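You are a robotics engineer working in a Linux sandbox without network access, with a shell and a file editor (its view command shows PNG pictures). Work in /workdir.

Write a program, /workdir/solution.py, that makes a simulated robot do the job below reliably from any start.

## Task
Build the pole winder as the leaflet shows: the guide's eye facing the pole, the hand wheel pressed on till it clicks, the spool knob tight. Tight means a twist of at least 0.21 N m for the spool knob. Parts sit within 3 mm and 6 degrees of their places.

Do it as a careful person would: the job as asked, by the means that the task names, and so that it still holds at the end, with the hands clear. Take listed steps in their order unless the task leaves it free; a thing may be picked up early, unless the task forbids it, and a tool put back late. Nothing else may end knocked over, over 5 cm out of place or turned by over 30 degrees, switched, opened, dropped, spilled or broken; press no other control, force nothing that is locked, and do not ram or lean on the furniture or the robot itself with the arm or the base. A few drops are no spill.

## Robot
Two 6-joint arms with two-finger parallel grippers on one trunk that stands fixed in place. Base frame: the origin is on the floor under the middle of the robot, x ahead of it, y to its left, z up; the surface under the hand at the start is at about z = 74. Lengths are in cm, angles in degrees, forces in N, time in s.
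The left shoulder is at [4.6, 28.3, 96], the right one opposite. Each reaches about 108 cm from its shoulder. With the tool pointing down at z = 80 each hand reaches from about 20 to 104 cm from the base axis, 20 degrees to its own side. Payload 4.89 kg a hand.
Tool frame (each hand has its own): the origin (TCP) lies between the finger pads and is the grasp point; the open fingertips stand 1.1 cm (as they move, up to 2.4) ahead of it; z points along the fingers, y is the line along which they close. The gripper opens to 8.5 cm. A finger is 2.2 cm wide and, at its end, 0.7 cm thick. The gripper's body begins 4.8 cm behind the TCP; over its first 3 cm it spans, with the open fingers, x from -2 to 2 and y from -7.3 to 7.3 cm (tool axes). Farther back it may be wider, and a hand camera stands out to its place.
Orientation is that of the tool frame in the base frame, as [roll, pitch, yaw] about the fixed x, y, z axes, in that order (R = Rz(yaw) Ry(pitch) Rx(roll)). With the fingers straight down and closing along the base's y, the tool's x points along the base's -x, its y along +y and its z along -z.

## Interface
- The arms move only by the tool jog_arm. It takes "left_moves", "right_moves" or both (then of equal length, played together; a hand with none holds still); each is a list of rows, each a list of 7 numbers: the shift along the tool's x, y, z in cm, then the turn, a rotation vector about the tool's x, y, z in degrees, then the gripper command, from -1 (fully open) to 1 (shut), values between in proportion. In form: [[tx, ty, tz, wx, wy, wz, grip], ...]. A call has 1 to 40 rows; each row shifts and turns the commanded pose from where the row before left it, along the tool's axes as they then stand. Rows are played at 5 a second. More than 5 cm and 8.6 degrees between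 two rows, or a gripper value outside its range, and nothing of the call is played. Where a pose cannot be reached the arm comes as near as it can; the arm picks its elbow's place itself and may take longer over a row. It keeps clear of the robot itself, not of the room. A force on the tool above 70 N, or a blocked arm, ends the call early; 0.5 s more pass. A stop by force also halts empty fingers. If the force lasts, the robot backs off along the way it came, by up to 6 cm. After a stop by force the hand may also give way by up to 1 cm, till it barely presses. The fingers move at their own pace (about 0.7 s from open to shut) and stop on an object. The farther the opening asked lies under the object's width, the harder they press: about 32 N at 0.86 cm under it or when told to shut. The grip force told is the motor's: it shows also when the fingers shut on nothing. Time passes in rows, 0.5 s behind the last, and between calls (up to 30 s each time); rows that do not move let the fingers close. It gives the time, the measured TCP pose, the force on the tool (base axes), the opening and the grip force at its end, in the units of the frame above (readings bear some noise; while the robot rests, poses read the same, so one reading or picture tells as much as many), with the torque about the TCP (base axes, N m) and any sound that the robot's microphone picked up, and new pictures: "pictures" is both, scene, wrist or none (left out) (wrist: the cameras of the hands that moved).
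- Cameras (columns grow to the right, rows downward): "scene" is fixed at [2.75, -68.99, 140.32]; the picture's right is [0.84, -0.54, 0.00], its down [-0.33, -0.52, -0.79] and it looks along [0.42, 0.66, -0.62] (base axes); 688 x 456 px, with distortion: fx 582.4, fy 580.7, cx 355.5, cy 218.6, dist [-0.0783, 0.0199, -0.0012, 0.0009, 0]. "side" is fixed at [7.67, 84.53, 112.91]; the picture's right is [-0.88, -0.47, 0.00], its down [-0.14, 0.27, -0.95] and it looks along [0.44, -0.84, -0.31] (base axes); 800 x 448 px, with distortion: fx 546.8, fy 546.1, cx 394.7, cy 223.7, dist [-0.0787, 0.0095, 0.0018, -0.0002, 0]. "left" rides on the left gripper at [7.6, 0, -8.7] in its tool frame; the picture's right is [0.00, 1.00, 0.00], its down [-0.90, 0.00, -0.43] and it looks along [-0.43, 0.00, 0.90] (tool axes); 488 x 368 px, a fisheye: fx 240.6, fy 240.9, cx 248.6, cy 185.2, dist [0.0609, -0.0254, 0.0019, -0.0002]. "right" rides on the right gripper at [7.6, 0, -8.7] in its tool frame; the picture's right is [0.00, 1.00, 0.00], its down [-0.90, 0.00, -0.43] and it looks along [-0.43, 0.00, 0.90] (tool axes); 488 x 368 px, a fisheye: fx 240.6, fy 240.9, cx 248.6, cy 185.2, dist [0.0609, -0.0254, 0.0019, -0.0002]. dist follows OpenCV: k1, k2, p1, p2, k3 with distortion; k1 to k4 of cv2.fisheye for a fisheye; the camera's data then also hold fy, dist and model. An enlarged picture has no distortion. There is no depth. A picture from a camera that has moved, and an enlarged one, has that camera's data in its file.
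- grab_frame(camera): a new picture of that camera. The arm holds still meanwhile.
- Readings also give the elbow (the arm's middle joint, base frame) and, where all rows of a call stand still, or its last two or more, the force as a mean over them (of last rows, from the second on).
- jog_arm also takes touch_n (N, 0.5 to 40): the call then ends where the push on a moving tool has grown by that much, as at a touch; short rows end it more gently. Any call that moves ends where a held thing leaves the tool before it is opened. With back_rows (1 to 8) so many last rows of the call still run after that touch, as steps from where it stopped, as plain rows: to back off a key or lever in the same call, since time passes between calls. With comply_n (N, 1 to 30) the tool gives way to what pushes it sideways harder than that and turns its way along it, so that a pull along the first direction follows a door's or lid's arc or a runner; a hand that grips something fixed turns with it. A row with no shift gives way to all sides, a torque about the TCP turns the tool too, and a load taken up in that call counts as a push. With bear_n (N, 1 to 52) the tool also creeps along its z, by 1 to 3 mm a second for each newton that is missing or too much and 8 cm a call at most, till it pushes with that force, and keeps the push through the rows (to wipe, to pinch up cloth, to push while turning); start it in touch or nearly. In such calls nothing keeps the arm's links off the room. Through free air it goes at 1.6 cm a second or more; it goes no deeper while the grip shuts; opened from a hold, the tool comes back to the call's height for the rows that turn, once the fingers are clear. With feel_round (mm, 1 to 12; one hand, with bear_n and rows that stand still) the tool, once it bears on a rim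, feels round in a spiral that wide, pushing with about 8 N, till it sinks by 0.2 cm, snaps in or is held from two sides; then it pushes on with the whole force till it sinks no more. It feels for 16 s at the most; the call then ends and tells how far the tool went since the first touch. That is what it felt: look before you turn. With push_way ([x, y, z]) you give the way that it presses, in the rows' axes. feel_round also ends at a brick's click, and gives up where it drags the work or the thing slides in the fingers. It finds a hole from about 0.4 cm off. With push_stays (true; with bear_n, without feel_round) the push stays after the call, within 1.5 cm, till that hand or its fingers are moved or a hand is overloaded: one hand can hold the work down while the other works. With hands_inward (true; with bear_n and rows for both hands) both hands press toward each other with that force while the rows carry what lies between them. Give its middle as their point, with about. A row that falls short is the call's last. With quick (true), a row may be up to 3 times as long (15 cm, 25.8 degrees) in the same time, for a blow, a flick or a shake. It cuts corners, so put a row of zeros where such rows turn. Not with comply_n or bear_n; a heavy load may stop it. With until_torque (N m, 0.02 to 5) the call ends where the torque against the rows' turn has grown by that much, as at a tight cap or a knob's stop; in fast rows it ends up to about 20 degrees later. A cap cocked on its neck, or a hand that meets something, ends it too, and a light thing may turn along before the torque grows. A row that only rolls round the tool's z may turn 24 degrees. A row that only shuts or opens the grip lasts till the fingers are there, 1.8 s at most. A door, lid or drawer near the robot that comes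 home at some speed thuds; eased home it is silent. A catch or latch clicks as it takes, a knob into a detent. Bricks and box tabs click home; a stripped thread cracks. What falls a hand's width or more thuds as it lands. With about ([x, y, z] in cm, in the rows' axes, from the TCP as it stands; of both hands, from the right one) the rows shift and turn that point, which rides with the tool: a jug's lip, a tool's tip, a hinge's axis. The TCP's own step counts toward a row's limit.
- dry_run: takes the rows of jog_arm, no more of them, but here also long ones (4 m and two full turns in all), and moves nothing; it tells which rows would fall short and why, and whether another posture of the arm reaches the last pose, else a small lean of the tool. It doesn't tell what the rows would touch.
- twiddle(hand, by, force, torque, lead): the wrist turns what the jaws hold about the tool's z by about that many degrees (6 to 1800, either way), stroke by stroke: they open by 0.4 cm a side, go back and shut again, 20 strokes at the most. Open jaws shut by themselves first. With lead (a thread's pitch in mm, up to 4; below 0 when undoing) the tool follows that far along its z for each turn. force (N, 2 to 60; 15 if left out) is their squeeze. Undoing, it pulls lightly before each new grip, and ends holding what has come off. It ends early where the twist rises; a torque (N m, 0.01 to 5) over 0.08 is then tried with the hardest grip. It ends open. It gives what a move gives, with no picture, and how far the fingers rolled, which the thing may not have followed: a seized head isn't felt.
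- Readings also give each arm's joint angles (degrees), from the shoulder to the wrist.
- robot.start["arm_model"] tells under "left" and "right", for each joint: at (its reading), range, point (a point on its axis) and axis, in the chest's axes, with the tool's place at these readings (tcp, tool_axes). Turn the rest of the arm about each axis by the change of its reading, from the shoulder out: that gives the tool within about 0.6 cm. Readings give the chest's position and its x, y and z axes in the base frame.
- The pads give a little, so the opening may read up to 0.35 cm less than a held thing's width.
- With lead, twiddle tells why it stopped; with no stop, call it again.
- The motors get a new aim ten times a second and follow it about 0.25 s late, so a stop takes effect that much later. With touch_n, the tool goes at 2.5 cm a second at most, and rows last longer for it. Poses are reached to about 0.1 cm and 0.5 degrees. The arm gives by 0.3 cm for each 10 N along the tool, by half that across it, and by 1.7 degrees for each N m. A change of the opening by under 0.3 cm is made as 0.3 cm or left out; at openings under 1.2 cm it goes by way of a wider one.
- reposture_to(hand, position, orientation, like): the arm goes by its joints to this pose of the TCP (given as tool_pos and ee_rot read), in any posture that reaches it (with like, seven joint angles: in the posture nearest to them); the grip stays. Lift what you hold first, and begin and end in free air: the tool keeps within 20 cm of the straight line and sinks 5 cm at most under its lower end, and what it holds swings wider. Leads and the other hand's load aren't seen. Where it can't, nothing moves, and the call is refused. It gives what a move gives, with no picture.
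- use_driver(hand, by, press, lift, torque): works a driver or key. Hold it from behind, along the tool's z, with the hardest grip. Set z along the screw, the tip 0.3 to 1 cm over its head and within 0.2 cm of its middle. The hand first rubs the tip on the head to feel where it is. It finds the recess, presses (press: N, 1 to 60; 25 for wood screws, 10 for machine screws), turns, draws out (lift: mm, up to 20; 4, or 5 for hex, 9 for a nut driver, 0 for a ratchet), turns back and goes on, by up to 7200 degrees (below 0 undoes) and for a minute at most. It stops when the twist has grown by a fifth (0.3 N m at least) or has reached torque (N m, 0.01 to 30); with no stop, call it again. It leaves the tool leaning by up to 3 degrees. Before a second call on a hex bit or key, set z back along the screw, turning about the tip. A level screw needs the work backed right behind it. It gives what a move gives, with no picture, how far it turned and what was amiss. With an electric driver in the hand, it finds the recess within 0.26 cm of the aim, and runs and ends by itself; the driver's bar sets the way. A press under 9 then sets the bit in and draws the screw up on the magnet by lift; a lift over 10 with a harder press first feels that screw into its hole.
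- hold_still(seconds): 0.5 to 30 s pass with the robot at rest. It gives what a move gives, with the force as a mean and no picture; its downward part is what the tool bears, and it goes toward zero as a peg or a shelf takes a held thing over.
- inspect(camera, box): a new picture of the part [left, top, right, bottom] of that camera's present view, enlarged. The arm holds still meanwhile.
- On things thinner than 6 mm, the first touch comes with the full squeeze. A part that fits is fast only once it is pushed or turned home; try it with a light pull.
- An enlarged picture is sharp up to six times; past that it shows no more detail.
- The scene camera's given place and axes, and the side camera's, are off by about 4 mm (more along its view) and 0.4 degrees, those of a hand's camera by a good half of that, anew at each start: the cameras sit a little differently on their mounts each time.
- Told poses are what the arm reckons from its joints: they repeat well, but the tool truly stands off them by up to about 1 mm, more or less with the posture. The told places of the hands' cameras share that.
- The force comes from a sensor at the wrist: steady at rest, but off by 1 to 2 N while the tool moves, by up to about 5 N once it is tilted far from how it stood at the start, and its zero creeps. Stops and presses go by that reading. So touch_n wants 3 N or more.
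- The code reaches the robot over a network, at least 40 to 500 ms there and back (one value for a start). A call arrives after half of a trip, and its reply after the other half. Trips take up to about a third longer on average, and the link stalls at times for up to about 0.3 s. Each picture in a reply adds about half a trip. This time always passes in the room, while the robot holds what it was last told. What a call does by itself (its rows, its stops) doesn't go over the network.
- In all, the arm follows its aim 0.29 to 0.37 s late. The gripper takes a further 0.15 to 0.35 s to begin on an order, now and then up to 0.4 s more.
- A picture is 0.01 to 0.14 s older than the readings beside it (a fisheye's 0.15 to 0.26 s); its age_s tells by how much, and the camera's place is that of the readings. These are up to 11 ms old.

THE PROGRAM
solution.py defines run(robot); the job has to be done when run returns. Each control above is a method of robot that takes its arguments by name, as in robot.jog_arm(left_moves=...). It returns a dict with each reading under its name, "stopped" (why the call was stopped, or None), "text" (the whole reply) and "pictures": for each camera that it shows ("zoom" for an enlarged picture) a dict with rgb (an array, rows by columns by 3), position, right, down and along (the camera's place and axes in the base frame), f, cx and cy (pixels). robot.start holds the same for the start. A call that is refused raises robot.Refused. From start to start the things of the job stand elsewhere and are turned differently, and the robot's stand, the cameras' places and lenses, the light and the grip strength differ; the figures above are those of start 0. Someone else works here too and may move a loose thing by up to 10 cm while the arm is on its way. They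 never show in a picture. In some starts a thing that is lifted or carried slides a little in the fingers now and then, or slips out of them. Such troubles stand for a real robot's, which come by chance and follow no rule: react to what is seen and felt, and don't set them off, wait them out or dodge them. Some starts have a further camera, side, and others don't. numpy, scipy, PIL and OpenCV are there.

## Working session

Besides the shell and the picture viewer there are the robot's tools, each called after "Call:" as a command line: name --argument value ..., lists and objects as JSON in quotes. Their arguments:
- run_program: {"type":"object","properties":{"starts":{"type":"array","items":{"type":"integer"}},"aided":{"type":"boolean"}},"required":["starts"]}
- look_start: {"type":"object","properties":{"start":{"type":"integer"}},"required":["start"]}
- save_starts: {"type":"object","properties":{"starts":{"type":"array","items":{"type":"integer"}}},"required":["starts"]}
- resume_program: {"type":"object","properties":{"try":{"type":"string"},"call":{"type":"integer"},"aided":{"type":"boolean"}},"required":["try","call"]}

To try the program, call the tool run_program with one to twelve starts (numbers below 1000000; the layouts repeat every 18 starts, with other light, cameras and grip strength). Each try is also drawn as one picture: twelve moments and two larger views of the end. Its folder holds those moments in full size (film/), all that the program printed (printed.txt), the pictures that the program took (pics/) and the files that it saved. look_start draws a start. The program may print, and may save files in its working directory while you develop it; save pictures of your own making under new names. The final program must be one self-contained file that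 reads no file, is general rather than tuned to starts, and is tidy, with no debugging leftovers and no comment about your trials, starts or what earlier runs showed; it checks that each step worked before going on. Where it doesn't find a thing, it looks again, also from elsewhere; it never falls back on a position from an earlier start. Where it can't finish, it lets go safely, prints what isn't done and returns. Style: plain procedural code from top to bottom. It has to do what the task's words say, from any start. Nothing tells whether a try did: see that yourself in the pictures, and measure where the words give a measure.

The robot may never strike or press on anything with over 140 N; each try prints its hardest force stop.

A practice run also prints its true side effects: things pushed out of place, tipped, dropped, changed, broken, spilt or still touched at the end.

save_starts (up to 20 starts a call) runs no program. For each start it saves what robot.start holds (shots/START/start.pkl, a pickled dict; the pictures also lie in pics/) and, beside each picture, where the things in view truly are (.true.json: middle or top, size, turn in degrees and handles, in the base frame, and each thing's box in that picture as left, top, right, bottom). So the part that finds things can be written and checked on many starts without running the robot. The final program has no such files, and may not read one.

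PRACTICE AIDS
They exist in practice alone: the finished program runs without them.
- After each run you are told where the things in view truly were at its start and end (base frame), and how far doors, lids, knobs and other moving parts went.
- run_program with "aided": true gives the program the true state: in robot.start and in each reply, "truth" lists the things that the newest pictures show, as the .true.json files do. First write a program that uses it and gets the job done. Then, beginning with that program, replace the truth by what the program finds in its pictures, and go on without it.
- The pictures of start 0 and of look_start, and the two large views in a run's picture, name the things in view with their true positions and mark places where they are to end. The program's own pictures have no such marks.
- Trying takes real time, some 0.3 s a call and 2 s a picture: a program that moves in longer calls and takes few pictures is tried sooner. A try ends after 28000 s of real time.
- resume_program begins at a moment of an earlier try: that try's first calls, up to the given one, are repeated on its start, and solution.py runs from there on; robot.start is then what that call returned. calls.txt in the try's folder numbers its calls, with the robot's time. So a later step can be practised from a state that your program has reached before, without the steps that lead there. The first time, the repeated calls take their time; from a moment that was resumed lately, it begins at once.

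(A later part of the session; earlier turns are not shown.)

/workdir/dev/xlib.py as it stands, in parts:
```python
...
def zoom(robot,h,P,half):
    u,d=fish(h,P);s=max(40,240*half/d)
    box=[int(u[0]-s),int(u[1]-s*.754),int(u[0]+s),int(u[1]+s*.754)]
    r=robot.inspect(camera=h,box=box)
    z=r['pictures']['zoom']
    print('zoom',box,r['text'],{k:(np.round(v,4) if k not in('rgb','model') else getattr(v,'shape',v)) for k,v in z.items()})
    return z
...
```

Call:
run_program --starts '[218,219,216,217,220,221,222,223,225,228]'

```text
start 218: the program ran to its end; ended at 1345 s after 405 calls; force stops 0; side effects: none; picture: runs/045_start218/film.png
truly, at the start (base frame, cm): winder base middle [47.0, 2.2, 79.8], turned 87.0 degrees; drip pan middle [61.7, -2.4, 75.9], turned -90.0 degrees; upright middle [58.8, -16.4, 80.3], turned -103.0 degrees; bearing middle [52.6, -17.0, 76.0], turned 84.0 degrees; keeper middle [45.5, -18.3, 75.6], turned 52.0 degrees; upright middle [51.1, -33.8, 80.3], turned -104.0 degrees; bearing middle [47.8, -25.9, 76.0], turned -7.0 degrees; keeper middle [62.3, -39.0, 75.6], turned 7.0 degrees; wrapped pole middle [61.1, 27.4, 77.9], turned 0.0 degrees; felt brake pad middle [41.3, 30.9, 75.4], turned -97.0 degrees; twine spool middle [35.9, 41.0, 77.6], turned 162.0 degrees; twine guide middle [48.8, 23.6, 79.3], turned -90.0 degrees; hand wheel middle [42.0, -37.7, 76.3], turned 8.0 degrees; spool knob middle [42.6, 40.5, 75.7], turned -115.0 degrees; pole rest middle [60.8, 28.1, 75.7], turned -90.0 degrees; winder leaflet middle [82.4, -4.7, 87.3], turned -86.0 degrees
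truly, at the end (base frame, cm): winder base middle [46.9, 2.2, 79.8], turned 87.0 degrees; drip pan middle [43.3, 2.3, 78.5], turned -93.0 degrees; upright middle [44.0, 13.8, 81.1], turned -93.0 degrees; bearing middle [44.1, 13.8, 84.4], turned 87.0 degrees; keeper middle [42.7, -9.1, 86.2], turned 87.0 degrees; upright middle [42.7, -9.1, 81.1], turned -93.0 degrees; bearing middle [42.7, -9.1, 84.4], turned -93.0 degrees; keeper middle [44.0, 13.9, 86.2], turned 87.0 degrees; wrapped pole middle [43.5, 3.1, 84.8], turned 177.0 degrees; felt brake pad middle [51.2, -3.6, 78.0], turned -132.0 degrees; twine spool middle [51.2, -3.6, 81.2], turned -156.0 degrees; twine guide middle [51.8, 7.4, 80.1], turned -93.0 degrees; hand wheel middle [44.3, 17.4, 84.8], turned 177.0 degrees; spool knob middle [51.2, -3.6, 84.8], turned -60.0 degrees
The pole winder is built.

start 219: the program ran to its end; ended at 1575 s after 423 calls; force stops 0; side effects: none; picture: runs/045_start219/film.png
truly, at the start (base frame, cm): winder base middle [77.9, 3.5, 79.8], turned -135.0 degrees; drip pan middle [85.3, -8.9, 75.9], turned -135.0 degrees; upright middle [70.7, -16.7, 80.3], turned -160.0 degrees; bearing middle [65.7, -12.3, 76.0], turned -115.0 degrees; keeper middle [61.3, -7.7, 75.6], turned -62.0 degrees; upright middle [61.0, -19.3, 80.3], turned 77.0 degrees; bearing middle [58.7, -25.6, 76.0], turned -133.0 degrees; keeper middle [44.6, -22.5, 75.6], turned 30.0 degrees; wrapped pole middle [105.9, 12.5, 77.9], turned -45.0 degrees; felt brake pad middle [84.0, 26.6, 75.4], turned 117.0 degrees; twine spool middle [104.6, 33.5, 77.6], turned -20.0 degrees; twine guide middle [94.5, 18.6, 79.3], turned -135.0 degrees; hand wheel middle [52.2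, -20.8, 76.3], turned 32.0 degrees; spool knob middle [97.6, 40.3, 75.7], turned -49.0 degrees; winder board middle [79.6, 1.7, 74.4], turned -135.0 degrees
truly, at the end (base frame, cm): winder base middle [77.9, 3.4, 79.8], turned -135.0 degrees; drip pan middle [80.5, 0.9, 78.5], turned -135.0 degrees; upright middle [72.3, -7.3, 81.1], turned -135.0 degrees; bearing middle [72.3, -7.4, 84.4], turned -135.0 degrees; keeper middle [88.6, 9.0, 86.2], turned -135.0 degrees; upright middle [88.6, 9.0, 81.1], turned -135.0 degrees; bearing middle [88.6, 9.0, 84.4], turned 45.0 degrees; keeper middle [72.3, -7.4, 86.2], turned 45.0 degrees; wrapped pole middle [80.0, 0.3, 84.8], turned -45.0 degrees; felt brake pad middle [78.6, 10.5, 78.0], turned 133.0 degrees; twine spool middle [78.6, 10.5, 81.2], turned -78.0 degrees; twine guide middle [70.8, 2.8, 80.1], turned 45.0 degrees; hand wheel middle [69.9, -9.8, 84.8], turned -45.0 degrees; spool knob middle [78.6, 10.5, 84.8], turned 152.0 degrees
The pole winder is built.

start 216: the program ran to its end; ended at 1436 s after 417 calls; force stops 0; side effects: none; picture: runs/045_start216/film.png
truly, at the start (base frame, cm): winder base middle [47.5, 1.0, 79.8], turned -90.0 degrees; drip pan middle [62.3, -6.7, 75.9], turned 93.0 degrees; upright middle [58.0, -21.0, 80.3], turned 170.0 degrees; bearing middle [48.8, -18.3, 76.0], turned 115.0 degrees; keeper middle [41.5, -20.0, 75.6], turned -90.0 degrees; upright middle [44.3, -28.9, 80.3], turned -99.0 degrees; bearing middle [49.3, -34.4, 76.0], turned 42.0 degrees; keeper middle [53.5, -40.1, 75.6], turned -109.0 degrees; wrapped pole middle [60.8, 27.3, 77.9], turned 0.0 degrees; felt brake pad middle [42.0, 38.1, 75.4], turned -136.0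 degrees; twine spool middle [52.0, 31.2, 77.6], turned 59.0 degrees; twine guide middle [48.5, 23.5, 79.3], turned -90.0 degrees; hand wheel middle [41.5, -36.0, 76.3], turned -90.0 degrees; spool knob middle [53.4, 40.9, 75.7], turned -128.0 degrees; winder board middle [50.0, 1.0, 74.4], turned -90.0 degrees; pole rest middle [60.5, 28.0, 75.7], turned -90.0 degrees
truly, at the end (base frame, cm): winder base middle [47.5, 1.1, 79.8], turned -90.0 degrees; drip pan middle [51.1, 1.1, 78.5], turned 90.0 degrees; upright middle [51.1, -10.4, 81.1], turned 90.0 degrees; bearing middle [51.2, -10.4, 84.4], turned 90.0 degrees; keeper middle [51.1, 12.6, 86.2], turned 90.0 degrees; upright middle [51.1, 12.6, 81.1], turned 90.0 degrees; bearing middle [51.1, 12.7, 84.4], turned -90.0 degrees; keeper middle [51.1, -10.5, 86.2], turned -90.0 degrees; wrapped pole middle [51.2, 0.5, 84.8], turned 0.0 degrees; felt brake pad middle [42.9, 6.6, 78.0], turned -154.0 degrees; twine spool middle [42.9, 6.6, 81.2], turned 106.0 degrees; twine guide middle [42.9, -4.4, 80.1], turned -90.0 degrees; hand wheel middle [51.2, -13.8, 84.8], turned 11.0 degrees; spool knob middle [42.9, 6.6, 84.8], turned -97.0 degrees; pole rest middle [60.5, 28.0, 75.7], turned -90.0 degrees
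The pole winder is built.

start 217: the program ran to its end; ended at 1375 s after 383 calls; force stops 0; side effects: none; picture: runs/045_start217/film.png
truly, at the start (base frame, cm): winder base middle [72.5, 6.0, 79.8], turned -90.0 degrees; drip pan middle [86.5, 2.5, 75.9], turned -90.0 degrees; upright middle [83.0, -14.7, 80.3], turned -88.0 degrees; bearing middle [77.0, -15.0, 76.0], turned -90.0 degrees; keeper middle [71.0, -12.7, 75.6], turned 99.0 degrees; upright middle [75.1, -22.2, 80.3], turned 56.0 degrees; bearing middle [75.7, -31.8, 76.0], turned 126.0 degrees; keeper middle [66.5, -22.5, 75.6], turned -90.0 degrees; wrapped pole middle [85.8, 32.3, 77.9], turned 0.0 degrees; felt brake pad middle [58.9, 34.8, 75.1], turned 36.0 degrees; twine spool middle [75.7, 40.7, 77.6], turned -73.0 degrees; twine guide middle [73.5, 28.5, 79.3], turned -90.0 degrees; hand wheel middle [65.4, -35.6, 76.3], turned 92.0 degrees; spool knob middle [63.8, 41.4, 75.7], turned 97.0 degrees; winder board middle [75.0, 6.0, 74.4], turned -90.0 degrees
truly, at the end (base frame, cm): winder base middle [72.5, 6.2, 79.8], turned -90.0 degrees; drip pan middle [76.1, 6.1, 78.5], turned -90.0 degrees; upright middle [76.1, -5.4, 81.1], turned -90.0 degrees; bearing middle [76.2, 17.7, 84.4], turned 90.0 degrees; keeper middle [76.1, -5.4, 86.2], turned 90.0 degrees; upright middle [76.2, 17.7, 81.1], turned -90.0 degrees; bearing middle [76.1, -5.4, 84.4], turned -90.0 degrees; keeper middle [76.1, 17.7, 86.2], turned 90.0 degrees; wrapped pole middle [76.1, 5.5, 84.8], turned 0.0 degrees; felt brake pad middle [68.0, 11.7, 78.0], turned 16.0 degrees; twine spool middle [68.0, 11.7, 81.2], turned -14.0 degrees; twine guide middle [67.9, 0.6, 80.1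], turned -91.0 degrees; hand wheel middle [76.1, -8.8, 84.8], turned 0.0 degrees; spool knob middle [67.9, 11.7, 84.8], turned 135.0 degrees
The pole winder is built.

start 220: the program ran to its end; ended at 1556 s after 430 calls; force stops 0; side effects: none; picture: runs/045_start220/film.png
truly, at the start (base frame, cm): winder base middle [47.9, 11.5, 79.8], turned -90.0 degrees; drip pan middle [62.0, 8.1, 75.9], turned -90.0 degrees; upright middle [59.2, -12.3, 80.3], turned -45.0 degrees; bearing middle [50.4, -11.7, 76.0], turned -81.0 degrees; keeper middle [42.1, -9.5, 75.6], turned -90.0 degrees; upright middle [41.5, -30.1, 80.3], turned 42.0 degrees; bearing middle [53.9, -23.3, 76.0], turned 39.0 degrees; keeper middle [49.7, -29.4, 75.6], turned -117.0 degrees; wrapped pole middle [61.1, 37.8, 77.9], turned 0.0 degrees; felt brake pad middle [52.7, 43.3, 75.4], turned 104.0 degrees; twine spool middle [36.2, 48.8, 77.6], turned 133.0 degrees; twine guide middle [48.8, 34.0, 79.3], turned -90.0 degrees; hand wheel middle [44.1, -17.1, 76.3], turned -6.0 degrees; spool knob middle [44.4, 48.9, 75.7], turned 128.0 degrees; pole rest middle [60.8, 38.5, 75.7], turned -90.0 degrees; winder board middle [50.4, 11.5, 74.4], turned -90.0 degrees
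truly, at the end (base frame, cm): winder base middle [47.9, 11.6, 79.8], turned -90.0 degrees; drip pan middle [51.5, 11.6, 78.5], turned -90.0 degrees; upright middle [51.4, 23.1, 81.1], turned -90.0 degrees; bearing middle [51.5, 0.1, 84.4], turned -90.0 degrees; keeper middle [51.5, 23.1, 86.2], turned 90.0 degrees; upright middle [51.6, 0.1, 81.1], turned 90.0 degrees; bearing middle [51.4, 23.2, 84.4], turned -90.0 degrees; keeper middle [51.6, 0.0, 86.2], turned -90.0 degrees; wrapped pole middle [51.5, 11.0, 84.8], turned 0.0 degrees; felt brake pad middle [43.2, 17.0, 78.0], turned 166.0 degrees; twine spool middle [43.3, 17.0, 81.2], turned -164.0 degrees; twine guide middle [43.3, 6.0, 80.1], turned -90.0 degrees; hand wheel middle [51.5, -3.3, 84.8], turned -180.0 degrees; spool knob middle [43.2, 17.0, 84.8], turned -171.0 degrees; pole rest middle [60.8, 38.6, 75.7], turned -90.0 degrees
The pole winder is built.

start 221: the program ran to its end; ended at 1503 s after 427 calls; force stops 0; side effects: none; picture: runs/045_start221/film.png
truly, at the start (base frame, cm): winder base middle [37.5, 6.4, 79.8], turned -91.0 degrees; drip pan middle [50.2, -3.5, 75.9], turned -89.0 degrees; upright middle [50.1, -16.8, 80.3], turned -1.0 degrees; bearing middle [45.7, -15.8, 76.0], turned 149.0 degrees; keeper middle [34.8, -14.8, 75.6], turned 145.0 degrees; upright middle [41.6, -33.7, 80.3], turned -79.0 degrees; bearing middle [42.4, -26.4, 76.0], turned 100.0 degrees; keeper middle [50.0, -35.6, 75.6], turned -92.0 degrees; wrapped pole middle [51.2, 32.4, 77.9], turned -1.0 degrees; felt brake pad middle [23.9, 6.0, 75.1], turned 9.0 degrees; twine spool middle [42.6, 36.1, 77.6], turned -70.0 degrees; twine guide middle [38.8, 28.8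, 79.3], turned -91.0 degrees; hand wheel middle [35.1, -26.5, 76.3], turned 106.0 degrees; spool knob middle [42.6, 43.2, 75.7], turned -162.0 degrees; winder leaflet middle [70.6, 14.1, 87.3], turned -81.0 degrees; winder board middle [40.0, 6.3, 74.4], turned -91.0 degrees
truly, at the end (base frame, cm): winder base middle [37.3, 6.5, 79.8], turned -91.0 degrees; drip pan middle [41.0, 6.5, 78.5], turned -91.0 degrees; upright middle [40.8, -5.0, 81.1], turned -91.0 degrees; bearing middle [40.8, -5.0, 84.4], turned -91.0 degrees; keeper middle [40.8, -5.1, 86.2], turned 89.0 degrees; upright middle [41.1, 18.0, 81.1], turned 89.0 degrees; bearing middle [41.1, 18.0, 84.4], turned -91.0 degrees; keeper middle [41.0, 18.0, 86.2], turned 89.0 degrees; wrapped pole middle [41.0, 5.8, 84.8], turned -1.0 degrees; felt brake pad middle [32.8, 12.0, 78.0], turned -67.0 degrees; twine spool middle [32.9, 12.1, 81.2], turned -27.0 degrees; twine guide middle [32.7, 1.0, 80.1], turned -91.0 degrees; hand wheel middle [40.8, -8.5, 84.8], turned 179.0 degrees; spool knob middle [32.8, 12.1, 84.8], turned -138.0 degrees; pole rest middle [50.9, 33.2, 75.7], turned -91.0 degrees
The pole winder is built.

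start 222: the program ran to its end; ended at 1469 s after 436 calls; force stops 0; side effects: none; picture: runs/045_start222/film.png
truly, at the start (base frame, cm): winder base middle [42.5, 11.0, 79.8], turned -90.0 degrees; drip pan middle [56.5, 7.5, 75.9], turned -90.0 degrees; upright middle [55.5, -12.0, 80.3], turned 0.0 degrees; bearing middle [50.0, -8.9, 76.0], turned -78.0 degrees; keeper middle [36.5, -10.0, 75.6], turned -90.0 degrees; upright middle [55.0, -26.5, 80.3], turned -178.0 degrees; bearing middle [52.4, -18.2, 76.0], turned 63.0 degrees; keeper middle [46.0, -25.6, 75.6], turned -61.0 degrees; wrapped pole middle [55.8, 37.3, 77.9], turned 0.0 degrees; felt brake pad middle [39.9, 49.1, 75.4], turned 124.0 degrees; twine spool middle [32.1, 33.6, 77.6], turned 60.0 degrees; twine guide middle [43.5, 33.5, 79.3], turned -90.0 degrees; hand wheel middle [41.5, -17.9, 76.3], turned -96.0 degrees; spool knob middle [32.3, 44.3, 75.7], turned 76.0 degrees; pole rest middle [55.5, 38.0, 75.7], turned -90.0 degrees; winder leaflet middle [79.3, 12.1, 87.3], turned -81.0 degrees
truly, at the end (base frame, cm): winder base middle [43.4, 17.5, 79.8], turned -83.0 degrees; drip pan middle [47.1, 17.8, 78.5], turned -83.0 degrees; upright middle [45.6, 29.3, 81.1], turned 97.0 degrees; bearing middle [45.7, 29.3, 84.4], turned 97.0 degrees; keeper middle [45.7, 29.3, 86.2], turned 97.0 degrees; upright middle [48.4, 6.5, 81.1], turned 97.0 degrees; bearing middle [48.4, 6.5, 84.4], turned 97.0 degrees; keeper middle [48.4, 6.4, 86.2], turned -83.0 degrees; wrapped pole middle [47.1, 17.1, 84.8], turned 7.0 degrees; felt brake pad middle [38.2, 22.3, 78.0], turned 50.0 degrees; twine spool middle [38.3, 22.4, 81.2], turned 112.0 degrees; twine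 guide middle [39.5, 11.5, 80.1], turned -83.0 degrees; hand wheel middle [48.8, 2.9, 84.8], turned 7.0 degrees; spool knob middle [38.2, 22.4, 84.8], turned -173.0 degrees; pole rest middle [55.5, 38.0, 75.7], turned -90.0 degrees
The pole winder is built.

start 223: the program ran to its end; ended at 1282 s after 394 calls; force stops 0; side effects: none; picture: runs/045_start223/film.png
truly, at the start (base frame, cm): winder base middle [37.5, 11.0, 79.8], turned -90.0 degrees; drip pan middle [51.5, 7.5, 75.9], turned -90.0 degrees; upright middle [50.5, -12.0, 80.3], turned 0.0 degrees; bearing middle [44.2, -12.3, 76.0], turned -164.0 degrees; keeper middle [35.7, -8.6, 75.6], turned 29.0 degrees; upright middle [50.8, -28.6, 80.3], turned 25.0 degrees; bearing middle [37.9, -19.5, 76.0], turned -57.0 degrees; keeper middle [31.5, -17.5, 75.6], turned -90.0 degrees; wrapped pole middle [50.8, 37.3, 77.9], turned 0.0 degrees; felt brake pad middle [25.4, 21.3, 75.4], turned 79.0 degrees; twine spool middle [29.9, 49.9, 77.6], turned -55.0 degrees; twine guide middle [38.5, 33.5, 79.3], turned -90.0 degrees; hand wheel middle [37.7, -30.5, 76.3], turned -17.0 degrees; spool knob middle [41.8, 44.1, 75.7], turned 166.0 degrees; winder leaflet middle [73.2, 2.1, 87.3], turned -87.0 degrees; winder board middle [40.0, 11.0, 74.4], turned -90.0 degrees
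truly, at the end (base frame, cm): winder base middle [37.4, 11.1, 79.8], turned -90.0 degrees; drip pan middle [41.1, 11.0, 78.5], turned -90.0 degrees; upright middle [41.1, 22.6, 81.1], turned -90.0 degrees; bearing middle [41.1, -0.5, 84.4], turned -90.0 degrees; keeper middle [41.0, -0.5, 86.2], turned -90.0 degrees; upright middle [41.0, -0.4, 81.1], turned -90.0 degrees; bearing middle [41.1, 22.6, 84.4], turned -90.0 degrees; keeper middle [41.0, 22.6, 86.2], turned 90.0 degrees; wrapped pole middle [41.1, 10.5, 84.8], turned 0.0 degrees; felt brake pad middle [32.8, 16.6, 78.0], turned -20.0 degrees; twine spool middle [32.9, 16.6, 81.2], turned 156.0 degrees; twine guide middle [32.8, 5.6, 80.1], turned -90.0 degrees; hand wheel middle [41.1, -3.9, 84.8], turned -1.0 degrees; spool knob middle [32.8, 16.6, 84.8], turned -156.0 degrees; pole rest middle [50.5, 38.0, 75.7], turned -90.0 degrees
The pole winder is built.

start 225: the program ran to its end; ended at 1410 s after 414 calls; force stops 0; side effects: none; picture: runs/045_start225/film.png
truly, at the start (base frame, cm): winder base middle [42.5, 1.0, 79.8], turned -90.0 degrees; drip pan middle [56.5, -2.5, 75.9], turned -90.0 degrees; upright middle [54.1, -16.3, 80.3], turned -156.0 degrees; bearing middle [51.9, -22.7, 76.0], turned -106.0 degrees; keeper middle [36.5, -20.0, 75.6], turned -90.0 degrees; upright middle [47.4, -33.5, 80.3], turned -147.0 degrees; bearing middle [35.5, -24.7, 76.0], turned 172.0 degrees; keeper middle [40.7, -28.2, 75.6], turned 5.0 degrees; wrapped pole middle [55.8, 27.3, 77.9], turned 0.0 degrees; felt brake pad middle [29.6, 18.0, 75.3], turned 166.0 degrees; twine spool middle [35.7, 34.3, 77.6], turned -173.0 degrees; twine guide middle [43.5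, 23.5, 79.3], turned -90.0 degrees; hand wheel middle [39.7, -36.1, 76.3], turned -5.0 degrees; spool knob middle [29.1, 37.1, 75.2], turned -20.0 degrees; winder leaflet middle [77.8, -4.2, 87.3], turned -94.0 degrees; winder board middle [45.0, 1.0, 74.4], turned -90.0 degrees
truly, at the end (base frame, cm): winder base middle [42.5, 1.0, 79.8], turned -90.0 degrees; drip pan middle [46.0, 1.0, 78.5], turned -90.0 degrees; upright middle [46.1, -10.5, 81.1], turned 90.0 degrees; bearing middle [46.1, -10.5, 84.4], turned -90.0 degrees; keeper middle [46.1, 12.5, 86.2], turned 90.0 degrees; upright middle [46.1, 12.5, 81.1], turned 90.0 degrees; bearing middle [46.0, 12.5, 84.4], turned 90.0 degrees; keeper middle [46.1, -10.5, 86.2], turned -90.0 degrees; wrapped pole middle [46.0, 0.3, 84.8], turned 0.0 degrees; felt brake pad middle [37.9, 6.4, 78.0], turned 60.0 degrees; twine spool middle [37.9, 6.4, 81.2], turned -105.0 degrees; twine guide middle [37.8, -4.6, 80.1], turned -90.0 degrees; hand wheel middle [46.1, -14.0, 84.8], turned 0.0 degrees; spool knob middle [37.9, 6.4, 84.8], turned -3.0 degrees; pole rest middle [55.5, 28.0, 75.7], turned -90.0 degrees
The pole winder is built.

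start 228: the program ran to its end; ended at 1478 s after 408 calls; force stops 0; side effects: none; picture: runs/045_start228/film.png
truly, at the start (base frame, cm): winder base middle [49.3, 9.0, 79.8], turned -95.0 degrees; drip pan middle [66.5, 2.5, 75.9], turned -90.0 degrees; upright middle [67.1, -13.3, 80.3], turned 144.0 degrees; bearing middle [55.3, -11.8, 76.0], turned 76.0 degrees; keeper middle [45.9, -16.6, 75.6], turned 151.0 degrees; upright middle [67.7, -33.1, 80.3], turned -54.0 degrees; bearing middle [57.7, -32.2, 76.0], turned 11.0 degrees; keeper middle [56.4, -21.2, 75.6], turned -110.0 degrees; wrapped pole middle [65.8, 32.3, 77.9], turned 0.0 degrees; felt brake pad middle [44.0, 45.1, 75.4], turned -36.0 degrees; twine spool middle [42.0, 34.1, 77.6], turned -164.0 degrees; twine guide middle [53.5, 28.5, 79.3], turned -90.0 degrees; hand wheel middle [50.9, -35.0, 76.3], turned -113.0 degrees; spool knob middle [55.8, 45.2, 75.7], turned -158.0 degrees; winder leaflet middle [85.0, 16.5, 87.3], turned -99.0 degrees; pole rest middle [65.5, 33.0, 75.7], turned -90.0 degrees
truly, at the end (base frame, cm): winder base middle [49.2, 9.1, 79.8], turned -95.0 degrees; drip pan middle [52.8, 8.8, 78.5], turned -96.0 degrees; upright middle [53.9, 20.2, 81.1], turned 85.0 degrees; bearing middle [54.0, 20.3, 84.4], turned 85.0 degrees; keeper middle [51.7, -2.6, 86.2], turned 85.0 degrees; upright middle [51.7, -2.7, 81.1], turned -95.0 degrees; bearing middle [51.8, -2.6, 84.4], turned 85.0 degrees; keeper middle [53.9, 20.3, 86.2], turned 85.0 degrees; wrapped pole middle [52.9, 8.2, 84.8], turned -5.0 degrees; felt brake pad middle [45.2, 15.0, 78.0], turned 2.0 degrees; twine spool middle [45.1, 15.0, 81.2], turned -125.0 degrees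; twine guide middle [44.1, 4.0, 80.1], turned -96.0 degrees; hand wheel middle [51.5, -6.1, 84.8], turned -5.0 degrees; spool knob middle [45.1, 15.1, 84.8], turned -113.0 degrees
The pole winder is built.
```

View /workdir/runs/045_start222/film.png

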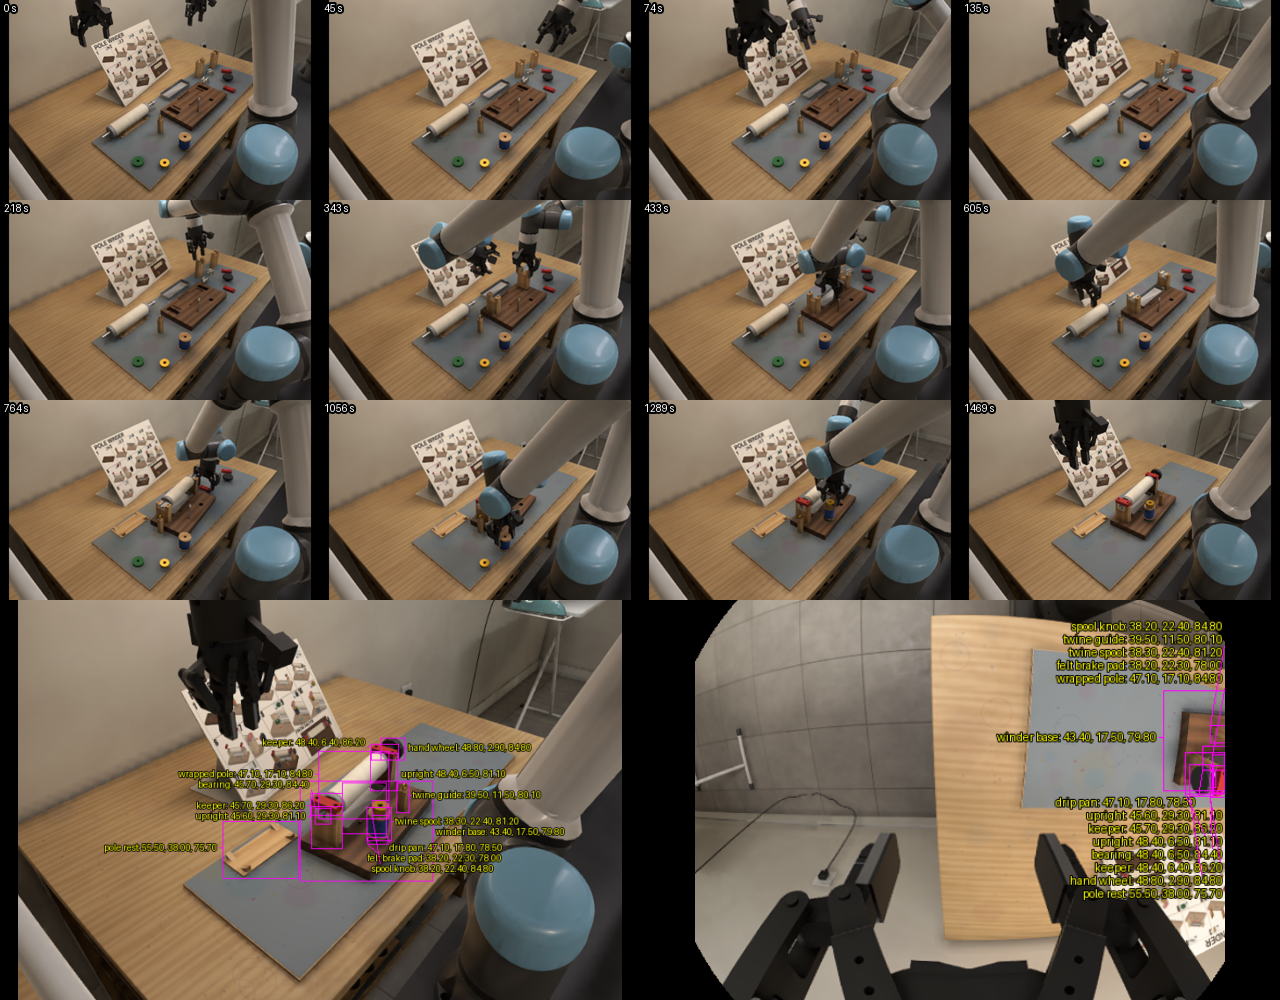

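```bash
cd /workdir; md5sum solution.py keep/final_d.py; python - <<'EOF'
import re,glob
for d in sorted(glob.glob('runs/045_*')):
    L=[l.split() for l in open(d+'/calls.txt') if re.match(r'\d+ ',l)]
    t=[float(l[1]) for l in L];k=[l[3] for l in L]
    s=''.join({'inspect':'I','jog_arm':'.','twiddle':'T','hold_still':'H'}[x] for x in k)
    # groups of consecutive pictures: III/II = look at the place; I = single view
    g=[(m.start()+1,len(m.group())) for m in re.finditer('I+',s)]
    out='';
    for (n,c) in g:
        out+=('i' if c==1 else '[%d]'%n)
    print(d[-3:],len(L),'T',s.count('T'),'H',s.count('H'),'multi',sum(c>1 for _,c in g),out)
EOF
```

```text
4bb585a8af8ea7d375a1a4917045ffb6  solution.py
4bb585a8af8ea7d375a1a4917045ffb6  keep/final_d.py
216 417 T 3 H 2 multi 26 iiiiiiiiiiiiiiiiiiiiiiiii[68][77]ii[92][99]ii[114][121]ii[136][144]ii[157][164]iiii[183][191]ii[206][213]ii[228][236]ii[251][271]iiiiiiiiiiiiiiiii[330][342]ii[357][365]ii[380][390]ii[405][413]
217 383 T 3 H 1 multi 26 iiiiiiiiiiiiiiiiiiiiiiiii[68][77]ii[92][100]ii[115][124]ii[139][146]ii[161][170]iiii[189][198]ii[213][221]ii[236][245]ii[260][284]ii[300][307]ii[322][330]ii[345][355]ii[370][379]
218 405 T 3 H 1 multi 28 iiiiiiiiiiiiiiiiiiiiiiiii[67][75]ii[90][98]ii[113][128]ii[143][150]ii[165][173]iiii[190][197]ii[212][219]ii[234][243]ii[258][265]ii[280][301]ii[317][329]ii[344][352]ii[367][378]ii[393][401]
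219 423 T 3 H 1 multi 28 iiiiiiiiiiiiiiiiiiiiiiiii[67][76]ii[91][99]ii[114][122]iiiiiiii[157][166]ii[181][188]iiii[207][216]ii[231][239]ii[254][262]ii[277][297]ii[313][320]ii[335][343]ii[358][365]ii[380][391]ii[406][419]
220 430 T 3 H 1 multi 28 iiiiiiiiiiiiiiiiiiiiiiiii[68][75]ii[90][98]iiiiiii[130][137]ii[152][159]ii[174][181]ii[196][203]iiii[222][230]ii[245][252]ii[267][275]ii[290][310]ii[326][333]iiiiiiiii[370][377]ii[393][403]ii[418][426]
221 427 T 3 H 1 multi 30 iiiiiiiiiiiiiiiiiiiiiiiii[68][77]ii[92][99]iii[122][129]ii[144][151]ii[166][173]ii[188][195]ii[210][217]iiii[236][245]ii[260][268]ii[283][290]ii[305][325]ii[341][353]ii[368][376]ii[391][401]ii[416][423]
222 436 T 3 H 1 multi 31 iiiiiiiiiiiiiiiiiiiiiiiii[68][77]ii[92][100]ii[115][132]ii[147][154]ii[169][176]iiii[195][203]ii[218]i[226][233]ii[248][255]ii[270][277]ii[292][313]ii[329][341]ii[356][363]ii[378][385]ii[400][410]ii[425][432]
223 394 T 3 H 1 multi 28 iiiiiiiiiiiiiiiiiiiiiiiii[68][80]ii[95][103]ii[118][125]ii[140][147]ii[162][170]iiii[189][197]ii[212][219]ii[234][241]ii[256][264]ii[279][298]ii[314][321]ii[336][343]ii[358][368]ii[383][390]
225 414 T 3 H 1 multi 28 iiiiiiiiiiiiiiiiiiiiiiiii[68][76]ii[91][99]ii[114][121]ii[136][143]ii[158][165]iiii[184][193]ii[208][216]ii[231][238]ii[253][272]ii[288][300]iiiiiiiii[335][343]ii[357][363]ii[376][386]ii[401][410]
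228 408 T 3 H 1 multi 26 iiiiiiiiiiiiiiiiiiiiiiiii[68][76]ii[91][99]ii[114][128]iiiiiiiiiii[169][176]ii[191][199]iiii[218][226]ii[241][248]ii[263][271]ii[286][306]ii[322][334]ii[349][357]ii[372][382]ii[397][404]
```

```bash
cd /workdir && python - <<'EOF'
import glob,sys,cv2,numpy as np
def row(s,lo,hi,n=10,size=180):
    f=[p for p in sorted(glob.glob(f'runs/045_start{s}/pics/*zoom.png')) if lo<=int(p.split('/')[-1][:3])<=hi][:n]
    ims=[]
    for p in f:
        i=cv2.resize(cv2.imread(p),(size,size),interpolation=cv2.INTER_AREA);cv2.putText(i,f'{s}:'+p.split('/')[-1][:3],(3,14),0,.5,(0,255,255),1);ims.append(i)
    return np.hstack(ims+[np.zeros((size,size,3),np.uint8)]*(n-len(ims)))
cv2.imwrite('/tmp/m1.png',np.vstack([row(222,203,228),row(216,274,302),row(216,303,332),row(219,125,158),row(220,101,131),row(220,336,371),row(221,102,131),row(225,303,336),row(228,131,169)]))
EOF
sed -n '203,222p' runs/045_start222/calls.txt | tr '\n' ';'
```

```text
203 661.0 s inspect;204 661.2 s inspect;205 661.4 s inspect;206 671.0 s jog_arm;207 676.6 s jog_arm;208 683.2 s jog_arm;209 683.4 s inspect;210 687.2 s jog_arm;211 690.8 s jog_arm;212 693.1 s jog_arm;213 695.9 s jog_arm;214 699.8 s jog_arm;215 700.0 s inspect;216 702.6 s jog_arm;217 706.8 s jog_arm;218 707.0 s inspect;219 707.2 s inspect;220 707.4 s inspect;221 713.5 s jog_arm;222 718.9 s jog_arm;
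```

View /tmp/m1.png

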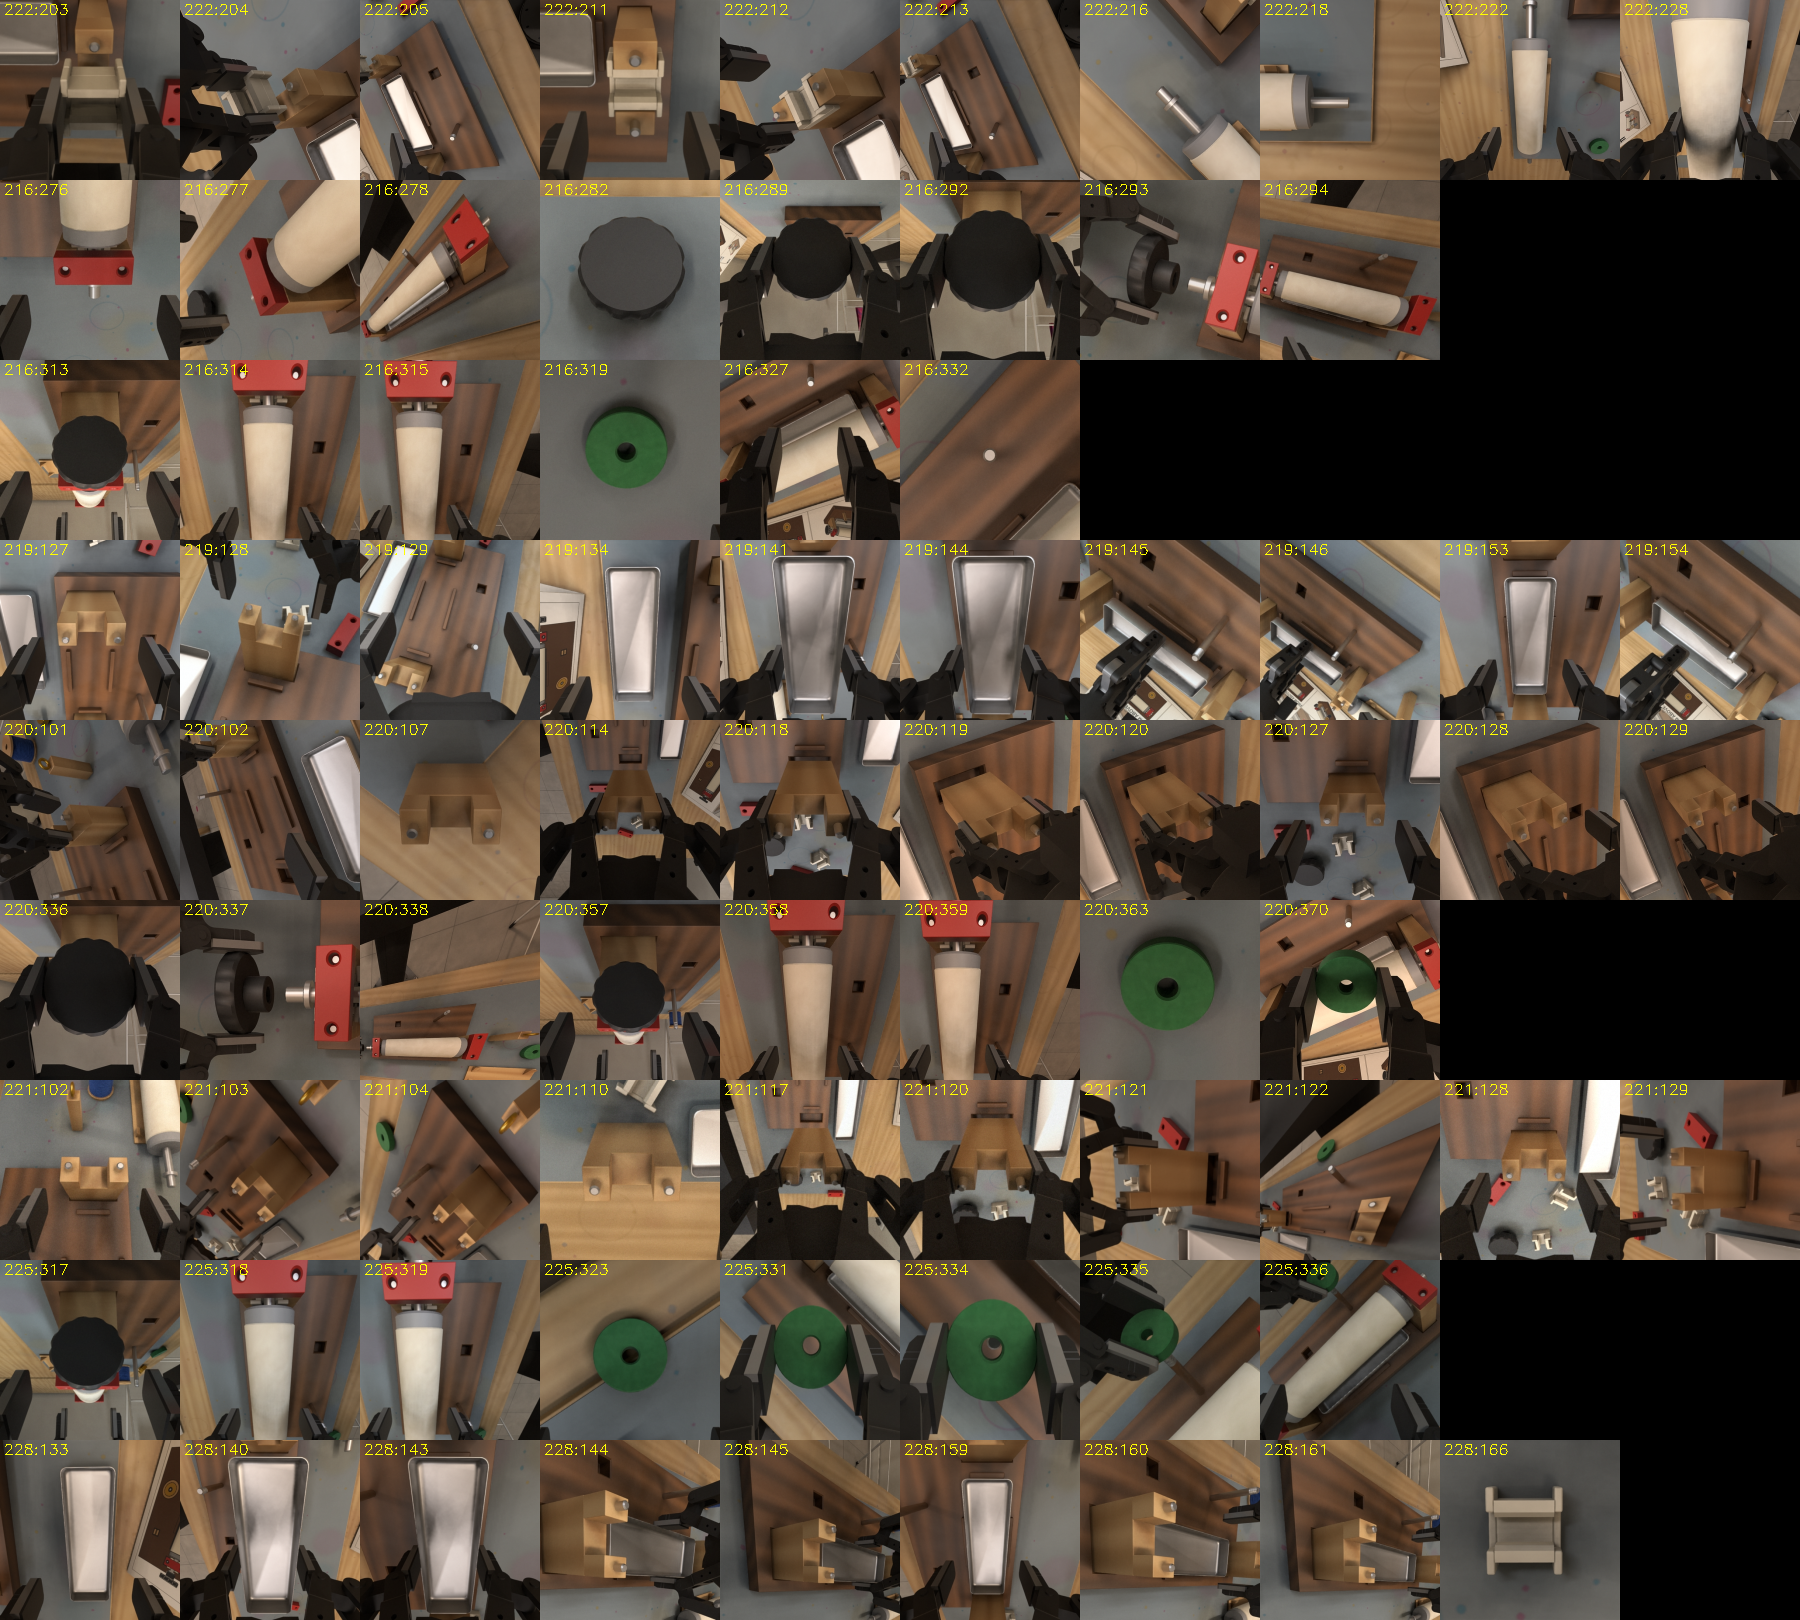

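```bash
cd /workdir && python - <<'EOF'
import glob,sys,cv2,re,numpy as np
def row(s,lo,hi,n=11,size=165,skip=0):
    L=[l.split() for l in open(f'runs/045_start{s}/calls.txt') if re.match(r'\d+ ',l)]
    c=[int(l[0]) for l in L if l[3]=='inspect'];f=sorted(glob.glob(f'runs/045_start{s}/pics/*zoom.png'))
    if len(c)!=len(f):print(s,len(c),len(f))
    ims=[]
    for k,p in [(k,p) for k,p in zip(c,f) if lo<=k<=hi][skip:skip+n]:
        i=cv2.resize(cv2.imread(p),(size,size),interpolation=cv2.INTER_AREA);cv2.putText(i,f'{s}:{k}',(3,14),0,.5,(0,255,255),1);ims.append(i)
    return np.hstack(ims+[np.zeros((size,size,3),np.uint8)]*(n-len(ims)))
cv2.imwrite('/tmp/m1.png',np.vstack([row(222,203,228),row(216,274,345),row(216,274,345,skip=11),row(219,125,158),row(220,101,131),row(220,336,371),row(221,102,131),row(225,303,336),row(228,131,169)]))
EOF
```

```text
(no output)
```

View /tmp/m1.png

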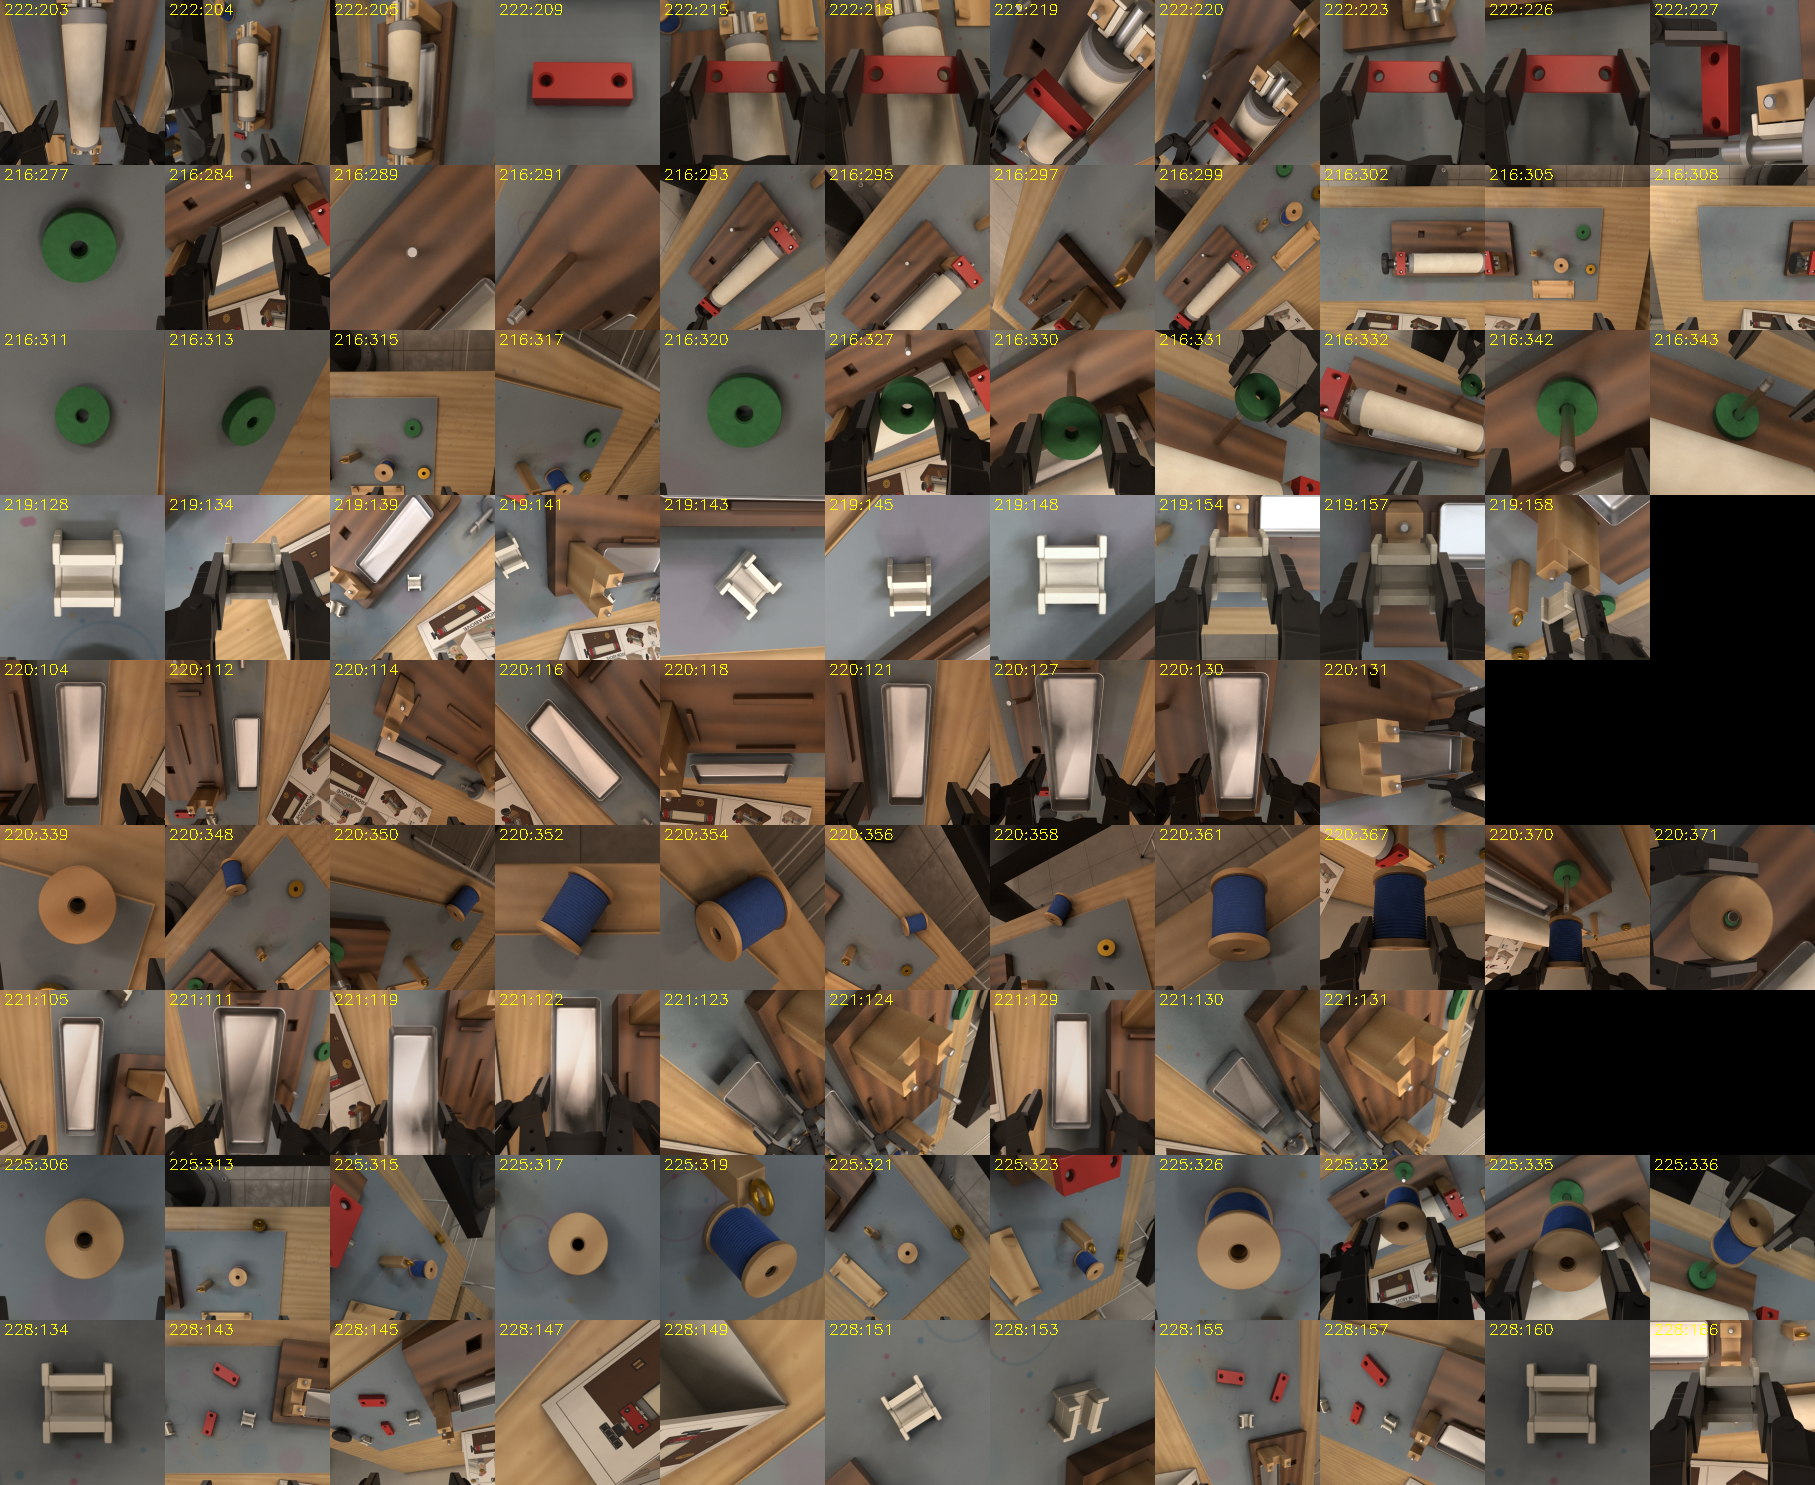

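```bash
cd /workdir && cmp solution.py keep/final_d.py && cmp solution.py runs/045_start228/solution.py && echo "same file as the one tried"; python -m py_compile solution.py && echo compiles; grep -nE "open\(|pickle|truth|import os|savez|imwrite|imread" solution.py; grep -n "print(" solution.py; grep -niE "#.*(trial|start [0-9]|run [0-9]|debug|todo)" solution.py; grep -nE "^(import|from) " solution.py
```

```text
same file as the one tried
compiles
1936:            print("The robot refused:", refusal)
1938:    print("Not done: " + ", ".join(missing) if missing else "The pole winder is built.")
6:from itertools import islice, product
8:import cv2
9:import numpy as np
10:from scipy.spatial.transform import Rotation
```

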